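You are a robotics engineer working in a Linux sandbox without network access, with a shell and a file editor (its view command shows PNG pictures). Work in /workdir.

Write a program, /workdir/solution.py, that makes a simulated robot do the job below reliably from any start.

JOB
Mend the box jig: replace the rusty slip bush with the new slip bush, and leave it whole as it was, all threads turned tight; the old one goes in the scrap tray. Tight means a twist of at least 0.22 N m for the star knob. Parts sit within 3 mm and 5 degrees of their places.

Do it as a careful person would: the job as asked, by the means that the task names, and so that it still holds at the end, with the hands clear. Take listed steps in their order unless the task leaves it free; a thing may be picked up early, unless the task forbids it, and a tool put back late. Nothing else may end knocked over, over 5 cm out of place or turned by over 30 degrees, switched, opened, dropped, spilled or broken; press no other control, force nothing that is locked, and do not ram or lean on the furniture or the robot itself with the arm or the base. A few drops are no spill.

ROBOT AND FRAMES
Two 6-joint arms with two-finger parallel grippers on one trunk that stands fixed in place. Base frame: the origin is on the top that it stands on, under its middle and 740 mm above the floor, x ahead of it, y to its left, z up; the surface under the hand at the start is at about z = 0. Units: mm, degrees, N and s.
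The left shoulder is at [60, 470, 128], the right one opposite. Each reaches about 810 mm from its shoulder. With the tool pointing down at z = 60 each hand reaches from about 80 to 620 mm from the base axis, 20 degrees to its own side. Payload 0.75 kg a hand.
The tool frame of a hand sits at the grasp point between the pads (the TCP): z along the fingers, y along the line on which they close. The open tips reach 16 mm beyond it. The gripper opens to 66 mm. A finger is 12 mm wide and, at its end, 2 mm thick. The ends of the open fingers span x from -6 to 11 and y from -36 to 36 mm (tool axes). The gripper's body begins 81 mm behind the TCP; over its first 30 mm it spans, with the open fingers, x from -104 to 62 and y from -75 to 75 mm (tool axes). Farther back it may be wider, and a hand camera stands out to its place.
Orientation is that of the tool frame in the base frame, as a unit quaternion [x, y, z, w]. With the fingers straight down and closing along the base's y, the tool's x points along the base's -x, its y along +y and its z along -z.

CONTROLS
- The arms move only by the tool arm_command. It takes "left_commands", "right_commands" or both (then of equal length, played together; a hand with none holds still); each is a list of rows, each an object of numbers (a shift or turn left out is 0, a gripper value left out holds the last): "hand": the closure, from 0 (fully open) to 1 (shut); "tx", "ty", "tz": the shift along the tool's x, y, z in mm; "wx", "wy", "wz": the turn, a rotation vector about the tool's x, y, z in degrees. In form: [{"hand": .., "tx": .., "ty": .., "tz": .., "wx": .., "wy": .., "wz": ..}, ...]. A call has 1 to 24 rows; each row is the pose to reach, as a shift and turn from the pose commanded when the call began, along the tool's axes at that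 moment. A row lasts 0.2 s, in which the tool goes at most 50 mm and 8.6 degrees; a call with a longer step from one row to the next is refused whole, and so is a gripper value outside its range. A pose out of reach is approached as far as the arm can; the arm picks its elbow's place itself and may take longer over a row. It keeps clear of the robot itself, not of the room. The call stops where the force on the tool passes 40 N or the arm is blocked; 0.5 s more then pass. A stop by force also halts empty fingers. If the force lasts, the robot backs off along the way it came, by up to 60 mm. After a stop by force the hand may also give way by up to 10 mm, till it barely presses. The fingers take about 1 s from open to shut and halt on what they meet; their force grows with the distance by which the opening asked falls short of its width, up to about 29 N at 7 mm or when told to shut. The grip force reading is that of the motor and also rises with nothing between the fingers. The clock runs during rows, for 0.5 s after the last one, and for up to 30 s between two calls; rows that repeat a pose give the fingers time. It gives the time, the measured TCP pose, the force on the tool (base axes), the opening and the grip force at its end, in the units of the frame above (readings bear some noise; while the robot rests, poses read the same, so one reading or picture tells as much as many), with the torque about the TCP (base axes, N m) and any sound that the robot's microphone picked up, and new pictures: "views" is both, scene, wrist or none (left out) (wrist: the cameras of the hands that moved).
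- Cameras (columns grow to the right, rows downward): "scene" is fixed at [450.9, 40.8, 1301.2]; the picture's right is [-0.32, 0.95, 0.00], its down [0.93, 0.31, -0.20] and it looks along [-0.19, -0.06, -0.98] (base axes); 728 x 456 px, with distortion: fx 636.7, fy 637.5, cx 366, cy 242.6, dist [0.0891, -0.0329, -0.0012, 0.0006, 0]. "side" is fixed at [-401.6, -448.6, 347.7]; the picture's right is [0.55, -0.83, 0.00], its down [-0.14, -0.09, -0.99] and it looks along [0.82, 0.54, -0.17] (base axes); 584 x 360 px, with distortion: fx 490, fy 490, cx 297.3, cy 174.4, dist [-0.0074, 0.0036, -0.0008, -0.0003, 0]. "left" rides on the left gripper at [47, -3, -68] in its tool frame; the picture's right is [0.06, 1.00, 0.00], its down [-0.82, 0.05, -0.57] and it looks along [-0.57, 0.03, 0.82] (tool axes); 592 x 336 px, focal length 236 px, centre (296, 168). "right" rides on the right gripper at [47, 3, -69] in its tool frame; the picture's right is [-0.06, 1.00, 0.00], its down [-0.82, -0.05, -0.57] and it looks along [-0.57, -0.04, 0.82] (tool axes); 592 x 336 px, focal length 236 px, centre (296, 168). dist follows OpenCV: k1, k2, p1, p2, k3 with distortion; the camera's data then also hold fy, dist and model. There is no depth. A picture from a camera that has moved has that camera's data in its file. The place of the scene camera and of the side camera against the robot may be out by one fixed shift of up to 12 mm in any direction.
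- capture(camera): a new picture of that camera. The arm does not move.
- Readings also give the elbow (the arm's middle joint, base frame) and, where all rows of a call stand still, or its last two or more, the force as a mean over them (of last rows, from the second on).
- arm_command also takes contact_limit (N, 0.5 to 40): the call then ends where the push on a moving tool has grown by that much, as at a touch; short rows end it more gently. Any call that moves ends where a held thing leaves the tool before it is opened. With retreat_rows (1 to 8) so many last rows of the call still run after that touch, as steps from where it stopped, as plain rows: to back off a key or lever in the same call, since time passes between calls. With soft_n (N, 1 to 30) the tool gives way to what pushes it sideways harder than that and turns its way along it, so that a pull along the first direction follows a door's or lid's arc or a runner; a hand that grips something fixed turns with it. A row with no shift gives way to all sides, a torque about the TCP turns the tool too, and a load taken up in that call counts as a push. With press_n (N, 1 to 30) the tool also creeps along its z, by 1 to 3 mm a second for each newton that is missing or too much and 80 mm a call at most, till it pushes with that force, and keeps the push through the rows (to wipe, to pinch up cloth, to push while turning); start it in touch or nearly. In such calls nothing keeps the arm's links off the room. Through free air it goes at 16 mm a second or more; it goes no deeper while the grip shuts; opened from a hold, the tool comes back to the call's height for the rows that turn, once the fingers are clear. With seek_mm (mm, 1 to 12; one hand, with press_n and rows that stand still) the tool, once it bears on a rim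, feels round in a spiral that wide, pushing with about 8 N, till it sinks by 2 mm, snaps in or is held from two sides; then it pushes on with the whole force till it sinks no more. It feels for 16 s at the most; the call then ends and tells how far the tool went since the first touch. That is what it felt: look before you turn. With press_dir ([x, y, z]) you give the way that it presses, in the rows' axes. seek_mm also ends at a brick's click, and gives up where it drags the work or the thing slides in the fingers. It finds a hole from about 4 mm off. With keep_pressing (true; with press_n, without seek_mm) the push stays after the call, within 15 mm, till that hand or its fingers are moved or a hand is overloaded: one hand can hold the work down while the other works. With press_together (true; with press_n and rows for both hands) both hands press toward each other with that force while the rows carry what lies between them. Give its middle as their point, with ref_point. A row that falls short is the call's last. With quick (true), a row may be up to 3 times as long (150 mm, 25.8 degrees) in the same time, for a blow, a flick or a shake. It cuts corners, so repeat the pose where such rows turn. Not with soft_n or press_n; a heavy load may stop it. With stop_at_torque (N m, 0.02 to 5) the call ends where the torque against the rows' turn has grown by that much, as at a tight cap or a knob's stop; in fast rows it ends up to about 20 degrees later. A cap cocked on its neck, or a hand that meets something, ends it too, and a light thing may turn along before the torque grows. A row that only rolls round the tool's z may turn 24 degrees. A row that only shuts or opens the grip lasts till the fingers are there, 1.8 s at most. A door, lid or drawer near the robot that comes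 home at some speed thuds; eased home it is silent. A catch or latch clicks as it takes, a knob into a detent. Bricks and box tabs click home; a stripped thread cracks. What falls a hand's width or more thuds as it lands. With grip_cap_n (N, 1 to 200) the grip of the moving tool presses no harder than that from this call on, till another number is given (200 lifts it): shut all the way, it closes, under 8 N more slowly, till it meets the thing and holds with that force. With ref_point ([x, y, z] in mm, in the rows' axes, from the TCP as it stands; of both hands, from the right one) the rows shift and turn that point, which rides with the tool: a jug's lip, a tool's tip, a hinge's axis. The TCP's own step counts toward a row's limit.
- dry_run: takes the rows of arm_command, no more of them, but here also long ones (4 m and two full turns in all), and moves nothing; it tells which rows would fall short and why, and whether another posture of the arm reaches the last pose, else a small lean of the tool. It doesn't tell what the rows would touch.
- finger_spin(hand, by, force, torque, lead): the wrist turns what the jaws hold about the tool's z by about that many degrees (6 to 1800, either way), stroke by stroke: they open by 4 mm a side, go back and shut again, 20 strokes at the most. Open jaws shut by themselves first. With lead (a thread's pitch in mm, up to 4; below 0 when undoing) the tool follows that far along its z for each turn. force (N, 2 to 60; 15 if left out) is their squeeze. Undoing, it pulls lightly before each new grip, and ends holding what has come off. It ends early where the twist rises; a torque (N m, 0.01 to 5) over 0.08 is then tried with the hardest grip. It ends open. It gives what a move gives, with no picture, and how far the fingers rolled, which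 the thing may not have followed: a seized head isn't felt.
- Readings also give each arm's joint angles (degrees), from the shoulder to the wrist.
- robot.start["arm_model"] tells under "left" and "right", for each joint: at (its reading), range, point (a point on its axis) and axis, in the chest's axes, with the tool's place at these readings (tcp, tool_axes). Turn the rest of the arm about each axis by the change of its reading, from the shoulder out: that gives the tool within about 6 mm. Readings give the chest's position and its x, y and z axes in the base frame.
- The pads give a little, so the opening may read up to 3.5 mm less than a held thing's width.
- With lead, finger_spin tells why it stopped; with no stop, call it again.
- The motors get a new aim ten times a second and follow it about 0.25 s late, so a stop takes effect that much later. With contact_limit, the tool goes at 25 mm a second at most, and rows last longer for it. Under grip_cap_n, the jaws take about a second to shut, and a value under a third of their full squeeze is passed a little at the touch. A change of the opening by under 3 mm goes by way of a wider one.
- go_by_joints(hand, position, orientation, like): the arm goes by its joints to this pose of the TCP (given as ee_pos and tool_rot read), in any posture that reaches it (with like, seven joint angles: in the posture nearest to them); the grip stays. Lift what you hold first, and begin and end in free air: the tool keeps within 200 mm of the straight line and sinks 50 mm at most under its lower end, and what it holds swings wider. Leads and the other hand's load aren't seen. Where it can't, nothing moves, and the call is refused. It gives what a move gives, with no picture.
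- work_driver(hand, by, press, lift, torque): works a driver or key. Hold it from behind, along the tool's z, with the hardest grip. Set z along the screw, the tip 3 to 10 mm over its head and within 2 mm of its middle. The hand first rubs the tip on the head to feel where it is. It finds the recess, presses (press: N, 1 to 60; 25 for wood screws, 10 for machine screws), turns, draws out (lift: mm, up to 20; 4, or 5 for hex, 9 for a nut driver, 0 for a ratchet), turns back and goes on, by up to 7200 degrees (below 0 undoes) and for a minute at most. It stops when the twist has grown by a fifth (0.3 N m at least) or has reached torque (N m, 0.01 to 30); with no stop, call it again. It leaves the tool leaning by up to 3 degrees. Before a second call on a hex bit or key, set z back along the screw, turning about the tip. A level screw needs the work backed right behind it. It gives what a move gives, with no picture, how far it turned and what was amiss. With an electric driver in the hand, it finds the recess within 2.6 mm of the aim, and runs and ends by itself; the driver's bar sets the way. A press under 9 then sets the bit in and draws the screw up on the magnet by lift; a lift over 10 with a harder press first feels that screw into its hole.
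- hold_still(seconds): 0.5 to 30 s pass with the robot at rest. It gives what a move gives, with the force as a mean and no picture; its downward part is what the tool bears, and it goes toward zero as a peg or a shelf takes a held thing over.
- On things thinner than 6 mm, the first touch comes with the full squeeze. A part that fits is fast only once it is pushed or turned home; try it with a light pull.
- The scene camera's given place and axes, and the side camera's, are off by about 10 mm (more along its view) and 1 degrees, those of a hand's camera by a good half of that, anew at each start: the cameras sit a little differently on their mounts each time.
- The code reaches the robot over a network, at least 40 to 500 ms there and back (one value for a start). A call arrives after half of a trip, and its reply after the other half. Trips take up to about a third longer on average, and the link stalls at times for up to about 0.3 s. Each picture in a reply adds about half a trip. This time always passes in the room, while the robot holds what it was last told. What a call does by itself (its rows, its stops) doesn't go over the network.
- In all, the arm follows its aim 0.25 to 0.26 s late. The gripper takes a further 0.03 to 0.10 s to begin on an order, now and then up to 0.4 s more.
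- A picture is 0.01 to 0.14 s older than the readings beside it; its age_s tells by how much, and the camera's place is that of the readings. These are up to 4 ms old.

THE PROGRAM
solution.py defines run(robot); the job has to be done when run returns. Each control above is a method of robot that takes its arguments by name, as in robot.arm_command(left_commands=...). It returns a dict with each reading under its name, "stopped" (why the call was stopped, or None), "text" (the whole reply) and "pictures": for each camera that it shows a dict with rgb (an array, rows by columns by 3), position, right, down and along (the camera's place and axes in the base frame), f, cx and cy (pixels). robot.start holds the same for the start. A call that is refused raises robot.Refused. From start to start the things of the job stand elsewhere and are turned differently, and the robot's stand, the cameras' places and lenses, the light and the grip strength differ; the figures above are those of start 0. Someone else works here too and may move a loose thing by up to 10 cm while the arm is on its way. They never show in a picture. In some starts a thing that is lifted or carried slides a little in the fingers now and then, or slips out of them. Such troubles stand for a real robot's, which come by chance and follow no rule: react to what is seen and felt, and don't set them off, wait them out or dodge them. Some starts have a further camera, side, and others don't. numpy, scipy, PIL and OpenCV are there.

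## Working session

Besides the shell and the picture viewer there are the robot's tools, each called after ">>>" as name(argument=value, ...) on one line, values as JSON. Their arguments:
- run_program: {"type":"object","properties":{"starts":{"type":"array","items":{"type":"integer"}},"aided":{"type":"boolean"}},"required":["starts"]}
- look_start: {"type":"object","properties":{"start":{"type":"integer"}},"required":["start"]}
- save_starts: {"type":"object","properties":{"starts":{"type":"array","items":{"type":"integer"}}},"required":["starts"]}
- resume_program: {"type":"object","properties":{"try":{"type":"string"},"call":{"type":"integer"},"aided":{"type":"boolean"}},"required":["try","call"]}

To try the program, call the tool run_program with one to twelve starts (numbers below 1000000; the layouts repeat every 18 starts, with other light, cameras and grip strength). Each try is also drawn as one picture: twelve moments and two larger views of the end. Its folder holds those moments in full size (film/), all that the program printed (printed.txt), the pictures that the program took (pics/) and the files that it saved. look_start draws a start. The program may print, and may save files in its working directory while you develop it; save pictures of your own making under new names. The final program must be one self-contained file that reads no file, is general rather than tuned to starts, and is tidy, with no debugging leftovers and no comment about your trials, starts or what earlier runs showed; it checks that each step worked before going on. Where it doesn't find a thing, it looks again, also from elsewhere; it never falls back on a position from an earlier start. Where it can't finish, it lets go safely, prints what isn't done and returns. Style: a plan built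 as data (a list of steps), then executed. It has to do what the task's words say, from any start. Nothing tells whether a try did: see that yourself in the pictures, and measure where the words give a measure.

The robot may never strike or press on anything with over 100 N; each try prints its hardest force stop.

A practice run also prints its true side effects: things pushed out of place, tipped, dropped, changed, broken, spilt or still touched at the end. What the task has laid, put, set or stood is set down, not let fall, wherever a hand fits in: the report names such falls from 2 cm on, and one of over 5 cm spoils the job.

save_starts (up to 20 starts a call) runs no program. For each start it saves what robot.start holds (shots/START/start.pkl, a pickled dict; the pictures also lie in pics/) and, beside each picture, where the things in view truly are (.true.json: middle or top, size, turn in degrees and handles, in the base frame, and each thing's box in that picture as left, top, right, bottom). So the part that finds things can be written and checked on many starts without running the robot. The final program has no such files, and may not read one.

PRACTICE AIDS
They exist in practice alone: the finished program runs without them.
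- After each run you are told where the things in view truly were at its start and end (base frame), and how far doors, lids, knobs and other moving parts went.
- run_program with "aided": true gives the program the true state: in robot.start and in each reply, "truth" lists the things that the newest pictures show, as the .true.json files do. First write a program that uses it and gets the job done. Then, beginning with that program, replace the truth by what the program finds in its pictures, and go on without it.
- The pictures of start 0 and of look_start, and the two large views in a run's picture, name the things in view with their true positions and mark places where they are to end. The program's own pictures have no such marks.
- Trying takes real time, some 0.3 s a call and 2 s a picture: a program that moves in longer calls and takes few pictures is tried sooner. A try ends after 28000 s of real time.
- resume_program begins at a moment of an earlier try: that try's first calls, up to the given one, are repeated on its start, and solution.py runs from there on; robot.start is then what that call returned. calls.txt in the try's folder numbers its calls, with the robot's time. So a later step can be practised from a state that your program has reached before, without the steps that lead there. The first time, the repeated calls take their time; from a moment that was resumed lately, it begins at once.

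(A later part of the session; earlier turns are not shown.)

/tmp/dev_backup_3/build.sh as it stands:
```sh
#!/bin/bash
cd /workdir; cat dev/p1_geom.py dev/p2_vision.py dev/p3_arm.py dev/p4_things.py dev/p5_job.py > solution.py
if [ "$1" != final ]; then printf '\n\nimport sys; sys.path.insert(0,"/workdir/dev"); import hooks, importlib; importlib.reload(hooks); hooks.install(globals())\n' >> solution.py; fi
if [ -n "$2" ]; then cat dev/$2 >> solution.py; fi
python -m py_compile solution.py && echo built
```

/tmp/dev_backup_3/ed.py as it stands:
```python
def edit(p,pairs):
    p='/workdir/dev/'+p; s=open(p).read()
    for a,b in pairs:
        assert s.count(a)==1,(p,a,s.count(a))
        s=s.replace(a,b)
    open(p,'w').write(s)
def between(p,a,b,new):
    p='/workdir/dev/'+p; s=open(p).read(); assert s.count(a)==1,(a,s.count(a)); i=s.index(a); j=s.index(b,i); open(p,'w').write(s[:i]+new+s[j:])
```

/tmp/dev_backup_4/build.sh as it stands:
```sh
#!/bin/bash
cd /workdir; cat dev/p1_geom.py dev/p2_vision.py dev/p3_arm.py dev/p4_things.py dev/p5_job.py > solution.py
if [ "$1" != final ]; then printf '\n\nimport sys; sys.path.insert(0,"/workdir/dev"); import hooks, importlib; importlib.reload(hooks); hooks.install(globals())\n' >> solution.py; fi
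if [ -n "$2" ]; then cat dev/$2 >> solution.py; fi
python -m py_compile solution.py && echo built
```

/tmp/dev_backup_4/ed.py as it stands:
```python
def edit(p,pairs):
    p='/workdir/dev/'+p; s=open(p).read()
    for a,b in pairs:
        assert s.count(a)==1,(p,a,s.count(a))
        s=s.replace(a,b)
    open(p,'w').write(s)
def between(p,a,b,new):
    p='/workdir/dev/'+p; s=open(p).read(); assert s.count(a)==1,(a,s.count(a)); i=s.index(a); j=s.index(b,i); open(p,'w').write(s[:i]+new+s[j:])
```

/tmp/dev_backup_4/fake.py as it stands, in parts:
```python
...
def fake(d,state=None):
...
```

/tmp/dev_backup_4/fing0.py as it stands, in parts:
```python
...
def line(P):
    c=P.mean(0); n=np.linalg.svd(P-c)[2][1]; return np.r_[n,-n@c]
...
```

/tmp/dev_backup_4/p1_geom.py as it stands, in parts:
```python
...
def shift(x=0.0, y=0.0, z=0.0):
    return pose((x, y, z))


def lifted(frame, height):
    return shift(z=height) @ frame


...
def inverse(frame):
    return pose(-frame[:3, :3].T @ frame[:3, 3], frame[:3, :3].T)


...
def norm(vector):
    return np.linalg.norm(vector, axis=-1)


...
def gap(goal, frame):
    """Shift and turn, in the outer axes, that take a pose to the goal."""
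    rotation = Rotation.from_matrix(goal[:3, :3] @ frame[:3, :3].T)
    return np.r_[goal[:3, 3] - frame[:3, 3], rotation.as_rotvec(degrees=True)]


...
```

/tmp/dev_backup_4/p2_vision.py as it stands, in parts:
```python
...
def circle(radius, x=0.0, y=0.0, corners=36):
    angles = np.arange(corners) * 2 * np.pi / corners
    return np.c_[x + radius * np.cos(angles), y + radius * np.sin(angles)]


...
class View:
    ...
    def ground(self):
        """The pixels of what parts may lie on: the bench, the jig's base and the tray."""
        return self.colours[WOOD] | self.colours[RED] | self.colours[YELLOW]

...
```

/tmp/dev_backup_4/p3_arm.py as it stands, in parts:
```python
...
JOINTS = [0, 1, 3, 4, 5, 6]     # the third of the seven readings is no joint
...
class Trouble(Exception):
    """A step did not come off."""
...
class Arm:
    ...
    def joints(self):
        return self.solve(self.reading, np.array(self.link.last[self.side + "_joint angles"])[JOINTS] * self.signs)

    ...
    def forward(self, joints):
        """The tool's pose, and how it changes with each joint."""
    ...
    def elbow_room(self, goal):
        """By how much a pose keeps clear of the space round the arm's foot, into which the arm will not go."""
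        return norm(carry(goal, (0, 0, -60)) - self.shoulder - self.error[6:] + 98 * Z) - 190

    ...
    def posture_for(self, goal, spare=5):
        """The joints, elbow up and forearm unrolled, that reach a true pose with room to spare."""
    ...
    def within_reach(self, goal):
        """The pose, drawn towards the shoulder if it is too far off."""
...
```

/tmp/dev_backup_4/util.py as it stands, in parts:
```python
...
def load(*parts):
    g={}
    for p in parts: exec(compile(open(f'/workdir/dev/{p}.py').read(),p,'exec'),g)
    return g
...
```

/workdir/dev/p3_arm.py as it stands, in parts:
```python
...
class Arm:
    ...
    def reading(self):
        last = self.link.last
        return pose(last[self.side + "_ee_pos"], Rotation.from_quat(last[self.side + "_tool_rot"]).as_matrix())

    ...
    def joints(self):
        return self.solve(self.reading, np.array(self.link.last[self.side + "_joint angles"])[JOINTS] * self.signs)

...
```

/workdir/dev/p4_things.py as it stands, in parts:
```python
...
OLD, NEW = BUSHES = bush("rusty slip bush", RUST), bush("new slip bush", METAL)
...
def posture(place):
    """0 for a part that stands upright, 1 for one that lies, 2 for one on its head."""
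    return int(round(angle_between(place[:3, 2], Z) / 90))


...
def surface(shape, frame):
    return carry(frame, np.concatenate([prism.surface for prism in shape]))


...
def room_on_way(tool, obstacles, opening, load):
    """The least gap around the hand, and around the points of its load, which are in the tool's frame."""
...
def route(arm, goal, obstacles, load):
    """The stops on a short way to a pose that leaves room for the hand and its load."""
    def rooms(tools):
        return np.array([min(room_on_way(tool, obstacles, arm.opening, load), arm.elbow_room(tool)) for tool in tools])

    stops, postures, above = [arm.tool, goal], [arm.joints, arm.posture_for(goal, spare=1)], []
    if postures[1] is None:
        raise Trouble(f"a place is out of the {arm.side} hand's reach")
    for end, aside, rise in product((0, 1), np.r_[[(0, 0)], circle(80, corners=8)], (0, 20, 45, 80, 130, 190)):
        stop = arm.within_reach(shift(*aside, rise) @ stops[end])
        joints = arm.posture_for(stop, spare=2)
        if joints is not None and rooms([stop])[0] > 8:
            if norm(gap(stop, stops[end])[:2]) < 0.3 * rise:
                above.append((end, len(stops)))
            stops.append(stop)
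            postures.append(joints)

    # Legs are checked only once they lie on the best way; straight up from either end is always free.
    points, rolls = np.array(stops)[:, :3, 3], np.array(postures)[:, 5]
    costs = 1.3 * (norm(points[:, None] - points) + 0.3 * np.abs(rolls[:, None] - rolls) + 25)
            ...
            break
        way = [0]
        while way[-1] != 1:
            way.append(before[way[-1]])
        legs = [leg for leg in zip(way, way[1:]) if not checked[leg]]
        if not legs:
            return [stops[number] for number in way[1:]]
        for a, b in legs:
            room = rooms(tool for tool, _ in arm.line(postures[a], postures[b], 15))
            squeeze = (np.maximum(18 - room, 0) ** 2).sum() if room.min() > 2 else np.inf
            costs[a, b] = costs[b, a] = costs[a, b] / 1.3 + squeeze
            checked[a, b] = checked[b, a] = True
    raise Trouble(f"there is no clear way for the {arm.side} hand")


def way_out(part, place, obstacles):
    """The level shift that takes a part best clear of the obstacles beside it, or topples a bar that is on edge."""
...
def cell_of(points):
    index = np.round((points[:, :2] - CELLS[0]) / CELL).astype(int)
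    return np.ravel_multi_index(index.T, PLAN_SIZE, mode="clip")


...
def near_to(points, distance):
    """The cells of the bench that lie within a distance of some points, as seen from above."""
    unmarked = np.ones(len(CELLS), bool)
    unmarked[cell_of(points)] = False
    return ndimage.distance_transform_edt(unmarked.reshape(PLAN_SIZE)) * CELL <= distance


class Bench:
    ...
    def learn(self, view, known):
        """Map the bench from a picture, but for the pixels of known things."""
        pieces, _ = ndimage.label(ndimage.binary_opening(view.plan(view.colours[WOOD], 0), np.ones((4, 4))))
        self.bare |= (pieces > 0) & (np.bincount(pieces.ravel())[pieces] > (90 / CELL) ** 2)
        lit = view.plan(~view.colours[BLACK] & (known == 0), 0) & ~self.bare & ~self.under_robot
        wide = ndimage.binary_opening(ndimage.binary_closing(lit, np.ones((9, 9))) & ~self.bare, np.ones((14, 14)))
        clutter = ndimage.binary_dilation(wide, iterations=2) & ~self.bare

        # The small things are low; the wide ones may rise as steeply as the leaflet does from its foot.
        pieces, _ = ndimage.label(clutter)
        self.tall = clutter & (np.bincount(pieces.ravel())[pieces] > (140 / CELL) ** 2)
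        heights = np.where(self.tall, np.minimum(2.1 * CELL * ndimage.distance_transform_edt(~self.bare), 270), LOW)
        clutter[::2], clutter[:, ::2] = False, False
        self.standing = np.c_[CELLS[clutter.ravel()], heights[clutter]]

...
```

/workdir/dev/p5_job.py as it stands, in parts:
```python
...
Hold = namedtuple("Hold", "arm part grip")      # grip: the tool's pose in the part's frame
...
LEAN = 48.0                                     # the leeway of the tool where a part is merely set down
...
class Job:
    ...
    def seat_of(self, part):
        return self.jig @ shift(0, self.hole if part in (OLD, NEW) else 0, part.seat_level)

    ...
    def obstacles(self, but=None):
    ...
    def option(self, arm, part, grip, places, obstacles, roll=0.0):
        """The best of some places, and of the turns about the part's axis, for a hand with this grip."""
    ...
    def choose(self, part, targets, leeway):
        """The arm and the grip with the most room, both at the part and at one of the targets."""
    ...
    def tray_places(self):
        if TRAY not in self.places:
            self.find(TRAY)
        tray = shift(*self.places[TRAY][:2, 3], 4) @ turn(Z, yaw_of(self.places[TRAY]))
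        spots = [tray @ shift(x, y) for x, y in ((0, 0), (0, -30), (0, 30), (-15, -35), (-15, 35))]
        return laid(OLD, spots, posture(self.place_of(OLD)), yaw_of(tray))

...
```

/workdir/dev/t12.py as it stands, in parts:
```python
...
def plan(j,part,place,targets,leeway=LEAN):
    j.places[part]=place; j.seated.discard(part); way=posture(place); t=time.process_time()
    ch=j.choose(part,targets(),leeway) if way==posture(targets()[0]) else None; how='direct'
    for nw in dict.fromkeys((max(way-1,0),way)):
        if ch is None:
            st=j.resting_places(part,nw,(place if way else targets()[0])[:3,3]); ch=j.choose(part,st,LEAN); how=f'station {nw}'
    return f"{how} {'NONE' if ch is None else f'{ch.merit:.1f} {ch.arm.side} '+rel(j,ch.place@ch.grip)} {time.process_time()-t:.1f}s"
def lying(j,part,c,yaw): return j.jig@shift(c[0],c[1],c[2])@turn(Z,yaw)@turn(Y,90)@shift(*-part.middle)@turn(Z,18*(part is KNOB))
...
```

```bash
cd /workdir/dev; rm -rf /tmp/dev_backup_5; cp -r /workdir/dev /tmp/dev_backup_5; python - <<'E'
from ed import *
edit('p4_things.py',[
('''    """The stops on a short way to a pose that leaves room for the hand and its load."""
    def rooms(tools):
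        return np.array([min(room_on_way(tool, obstacles, arm.opening, load), arm.elbow_room(tool)) for tool in tools])

''','''    """The stops on a short way to a pose that leaves room for the hand, and keeps its load over open ground."""
    raised_ground = KDTree(obstacles[obstacles[:, 2] > 40, :2])

    def room(tool):
        return min(room_on_way(tool, obstacles, arm.opening, load), arm.elbow_room(tool))

    def hazard(a, b):
        tools = np.array([tool for tool, _ in arm.line(postures[a], postures[b], 15)])
        rooms = np.array([room(tool) for tool in tools])
        if rooms.min() <= 2:
            return np.inf
        exposed = load is not None and (raised_ground.query(tools[:, :2, 3])[0] < 25).sum()
        return (np.maximum(18 - rooms, 0) ** 2).sum() + 30 * exposed

'''),
('rooms([stop])[0] > 8','room(stop) > 8'),
('''            room = rooms(tool for tool, _ in arm.line(postures[a], postures[b], 15))
            squeeze = (np.maximum(18 - room, 0) ** 2).sum() if room.min() > 2 else np.inf
            costs[a, b] = costs[b, a] = costs[a, b] / 1.3 + squeeze
''','''            costs[a, b] = costs[b, a] = costs[a, b] / 1.3 + hazard(a, b)
'''),
])
E
cat fake.py; cd ..; dev/build.sh final; ls runs/028_start217/state_6*
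```

```text
import sys,re; sys.path.insert(0,'/workdir/dev')
from util import *
g=load('p1_geom','p2_vision','p3_arm','p4_things','p5_job'); globals().update({k:v for k,v in g.items() if not k.startswith('__')})
things={t.name:t for t in (OLD,NEW,BAR,KNOB,TRAY)}
class FR:
    class Refused(Exception): pass
def fake(d,state=None):
    d=d if d.startswith('/') else '/workdir/runs/'+d
    fs=sorted(glob.glob(d+'/state_*.pkl'),key=lambda f:int(f[:-4].split('_')[-1]))
    st=pickle.load(open(fs[-1] if state is None else f'{d}/state_{state}.pkl','rb'))
    s=int(d.split('start')[-1]); r=FR(); r.start=dict(pickle.load(open('/workdir/shots/0/start.pkl','rb'))); r.start.update(st['start'])
    j=Job(r); j.__dict__.update(st['plain'])
    for a,x in zip(j.arms,st['arms']): a.__dict__.update(x)
    j.arm=j.arms[st['arm']]; j.bench.__dict__.update(st['bench'])
    j.places={things[n]:p for n,p in st['places'].items()}; j.seated={things[n] for n in st['seated']}; j.K=st['K']
    return j
def at(j,e):
    j.places={things[n]:p for n,p in e['places'].items()}; j.seated={things[n] for n in e['seated']}; j.hole=e['hole'] or 0.0
    v=View(e['pic']); v.camera=e['camera']; v.hidden=e['hidden']; return v
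def rel(j,p):
    f=inverse(j.jig)@p
    if f[2,2]<-0.3: f=f@turn(Y,180); t='v'
    else: t=''
    return t+str(np.r_[f[:3,3],yaw_of(f),angle_between(f[:3,2],Z)].round(1))
def truth(j,e,thing):
    t=[t for t in e['truth'] or [] if t['name']==thing.name and 'centre' in t]
    return (np.array(t[0]['centre'])-j.K,t[0]['tilt']) if t else None
built
runs/028_start217/state_6_97.pkl
```

```bash
cd /workdir/dev; cat > t23.py <<'E'
from fake import *
import time
def put(j,arm,tool):
    q=arm.posture_for(tool,spare=1); r=arm.forward(q)[0]; L=j.link.last
    L[arm.side+'_ee_pos']=r[:3,3].tolist(); L[arm.side+'_tool_rot']=Rotation.from_matrix(r[:3,:3]).as_quat().tolist()
    a=np.zeros(7); a[JOINTS]=q*arm.signs; L[arm.side+'_joint angles']=a.tolist(); L[arm.side+'_opening']=23
def sh(j,p): return str((inverse(j.jig)@p)[:3,3].round().astype(int))
for d in sorted(glob.glob('/workdir/runs/028_start*'))[::1]:
    for step,part in ((6,OLD),(7,NEW)):
        j=fake(d,glob.glob(d+f'/state_{step}_*')[0].split('state_')[1][:-4])
        tg=j.tray_places() if part is OLD else [j.seat_of(NEW)]
        if posture(j.places[part]): continue
        c=j.choose(part,tg,LEAN if part is OLD else part.leeway)
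        if c is None: print(d[-3:],part.name[:3],'via bench'); continue
        j.arm=c.arm; put(j,c.arm,lifted(c.place@c.grip,32)); j.hold=Hold(c.arm,part,c.grip); j.seated.discard(part)
        p=j.option(c.arm,part,c.grip,tg,j.obstacles(),c.arm.joints[5]).place
        t=time.process_time(); r=route(c.arm,c.arm.within_reach(lifted(p@c.grip,80 if part is OLD else 34)),j.obstacles(),surface(part.shape,inverse(c.grip)))
        print(d[-3:],part.name[:3],c.arm.side[0],f'{time.process_time()-t:.1f}s',*[sh(j,s@inverse(c.grip)) for s in [c.arm.tool]+r])
E
python t23.py
```

```text
210 rus r 6.8s [  0 -32  76] [  0 -32 121] [-80 -34 121] [-27 267  84]
210 new r 2.0s [89 13 33] [ 80 -30  78] [  0 -32  78]
211 rus l 6.2s [  0 -32  76] [  0 -32  96] [-80 -33 121] [-31 268  84]
211 new r 2.9s [ 93 -68  33] [ 80 -31  78] [  0 -32  78]
212 rus l 9.3s [  0 -32  76] [  0 -32  96] [-80 -31 121] [-29 269  84]
212 new r 2.3s [ 83 -85  33] [ 71 -45  78] [  0 -32  78]Traceback (most recent call last):
  File "/workdir/dev/t23.py", line 17, in <module>
    t=time.process_time(); r=route(c.arm,c.arm.within_reach(lifted(p@c.grip,80 if part is OLD else 34)),j.obstacles(),surface(part.shape,inverse(c.grip)))
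                             ~~~~~^^^^^^^^^^^^^^^^^^^^^^^^^^^^^^^^^^^^^^^^^^^^^^^^^^^^^^^^^^^^^^^^^^^^^^^^^^^^^^^^^^^^^^^^^^^^^^^^^^^^^^^^^^^^^^^^^^^^^^^^
  File "p4_things", line 409, in route
Trouble: there is no clear way for the left hand
```

```bash
cd /workdir/dev; python - <<'E'
from ed import *
between('p4_things.py','def route(arm','def way_out(','''def route(arm, goal, obstacles, load):
    """The stops on a short way to a pose that leaves room for the hand, and keeps its load over open ground."""
    def rooms(tools):
        return np.array([min(room_on_way(tool, obstacles, arm.opening, load), arm.elbow_room(tool)) for tool in tools])

    stops, postures, above = [arm.tool, goal], [arm.joints, arm.posture_for(goal, spare=1)], []
    if postures[1] is None:
        raise Trouble(f"a place is out of the {arm.side} hand's reach")
    for end, aside, rise in product((0, 1), np.r_[[(0, 0)], circle(80, corners=8)], (0, 20, 45, 80, 130, 190)):
        stop = arm.within_reach(shift(*aside, rise) @ stops[end])
        joints = arm.posture_for(stop, spare=2)
        if joints is not None and rooms([stop])[0] > 8:
            if norm(gap(stop, stops[end])[:2]) < 0.3 * rise:
                above.append((end, len(stops)))
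            stops.append(stop)
            postures.append(joints)

    points, rolls = np.array(stops)[:, :3, 3], np.array(postures)[:, 5]
    lengths = norm(points[:, None] - points) + 0.3 * np.abs(rolls[:, None] - rolls) + 25
    if load is not None:
        lengths *= 1 + 1.5 * share_over(near_to(obstacles[obstacles[:, 2] > 40], 25), points)

    # Legs are checked only once they lie on the best way; straight up from either end is always free.
    costs, checked = 1.3 * lengths, np.zeros(lengths.shape, bool)
    for a, b in above:
        checked[a, b] = checked[b, a] = True
    for _ in range(300):
        totals, before = dijkstra(costs, indices=1, return_predecessors=True)
        if not np.isfinite(totals[0]):
            break
        way = [0]
        while way[-1] != 1:
            way.append(before[way[-1]])
        legs = [leg for leg in zip(way, way[1:]) if not checked[leg]]
        if not legs:
            return [stops[number] for number in way[1:]]
        for a, b in legs:
            room = rooms(tool for tool, _ in arm.line(postures[a], postures[b], 15))
            squeeze = (np.maximum(18 - room, 0) ** 2).sum() if room.min() > 2 else np.inf
            costs[a, b] = costs[b, a] = lengths[a, b] + squeeze
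            checked[a, b] = checked[b, a] = True
    raise Trouble(f"there is no clear way for the {arm.side} hand")


def share_over(cells, points):
    """For each pair of points, how much of the line between them runs over the cells of a map."""
    shares = np.linspace(0, 1, 20)[:, None, None, None]
    lines = shares * points[:, None] + (1 - shares) * points
    return cells.flat[cell_of(lines.reshape(-1, 3))].reshape(lines.shape[:-1]).mean(0)


''')
E
cd ..; dev/build.sh final; cd dev; python t23.py
```

```text
built
210 rus r 1.1s [  0 -32  76] [-80 -34  96] [-27 267  84]
210 new r 0.4s [89 13 33] [ 80 -30  78] [  0 -32  78]
211 rus l 0.5s [  0 -32  76] [-80 -33 121] [-31 268  84]
211 new r 0.4s [ 93 -68  33] [ 80 -31  78] [  0 -32  78]
212 rus l 0.4s [  0 -32  76] [-80 -31  76] [-29 269  84]
212 new r 0.4s [ 83 -85  33] [ 71 -45  78] [  0 -32  78]
213 rus l 1.0s [  0 -32  76] [ 80 -32  76] [ 50 270  84] [-30 271  84]
213 new r 0.5s [  72 -142   33] [ 80 -32  78] [  0 -32  78]
214 rus l 1.9s [  0 -32  76] [-61 -51 121] [-57  24  96] [-84 215  84] [-29 272  84]
214 new r 0.7s [  41 -160   34] [  96 -103   54] [ 80 -31  78] [  0 -32  78]
215 rus r 0.8s [  0 -32  76] [-80 -32  96] [-30 241  84]
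215 new r 0.5s [79 15 33] [ 80 -32  78] [  0 -32  78]
216 rus r 3.4s [  0 -32  76] [  0 -32 121] [ 80 -31 156] [ 47 232 129] [-29 239  84]
216 new r 0.5s [-74  40  41] [-80 -33  78] [  0 -32  78]
217 rus l 0.5s [  0 -32  76] [-80 -33  76] [-31 269  84]
217 new r 0.7s [ -73 -291   32] [-56 -89  98] [-80 -33  78] [  0 -32  78]
218 rus r 4.9s [  0 -32  76] [-80 -31  96] [-28 263  84]
218 new r 0.9s [ -12 -290   33] [-80 -31  98] [  0 -32  78]
219 rus r 1.3s [  0 -32  76] [-80 -31  96] [-32 239  84]
220 rus l 0.9s [  0 -32  76] [ -2 -29  96] [-80 -32  76] [-29 271  84]
220 new r 0.6s [-109 -206   33] [-80 -32  78] [  0 -32  78]
221 rus l 0.7s [  0 -32  76] [-80 -32 121] [-28 270  84]
221 new r 0.9s [  13 -145   33] [  93 -145   53] [ 80 -32  78] [  0 -32  78]
```

```bash
cd /workdir/dev; python - <<'E'
from ed import *
edit('p4_things.py',[
('''    # Legs are checked only once they lie on the best way; straight up from either end is always free.
''','''    # Legs are checked only once they lie on the best way, and the unchecked ones grow dearer as the search goes on.
    # Straight up from either end is always free.
'''),
('''            checked[a, b] = checked[b, a] = True
    raise Trouble''','''            checked[a, b] = checked[b, a] = True
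        costs[~checked] *= 1.005
    raise Trouble'''),
])
E
cd ..; dev/build.sh final; cd dev; python t23.py | grep rus; cd ..; dev/build.sh dev xdrop.py; tail -3 solution.py
```

```text
built
210 rus r 0.8s [  0 -32  76] [-80 -34  96] [-27 267  84]
211 rus l 0.6s [  0 -32  76] [-80 -33 121] [-31 268  84]
212 rus l 0.4s [  0 -32  76] [-80 -31  76] [-29 269  84]
213 rus l 1.1s [  0 -32  76] [ 80 -32  76] [ 50 270  84] [-30 271  84]
214 rus l 1.1s [  0 -32  76] [-61 -51 121] [-57  24  96] [-84 215  84] [-29 272  84]
215 rus r 0.8s [  0 -32  76] [-80 -32  96] [-30 241  84]
216 rus r 1.6s [  0 -32  76] [  0 -32 121] [ 80 -31 156] [ 47 232 129] [-29 239  84]
217 rus l 0.4s [  0 -32  76] [-80 -33  76] [-31 269  84]
218 rus r 2.0s [  0 -32  76] [-80 -31  96] [-28 263  84]
219 rus r 0.7s [  0 -32  76] [-80 -31  96] [-32 239  84]
220 rus l 0.6s [  0 -32  76] [ -2 -29  96] [-80 -32  76] [-29 271  84]
221 rus l 0.6s [  0 -32  76] [-80 -32  96] [-80 -32  76] [-28 270  84]
built
    return _send(self, aims, **options)
Arm.send = _send_drop
del PLAN[-2:]
```

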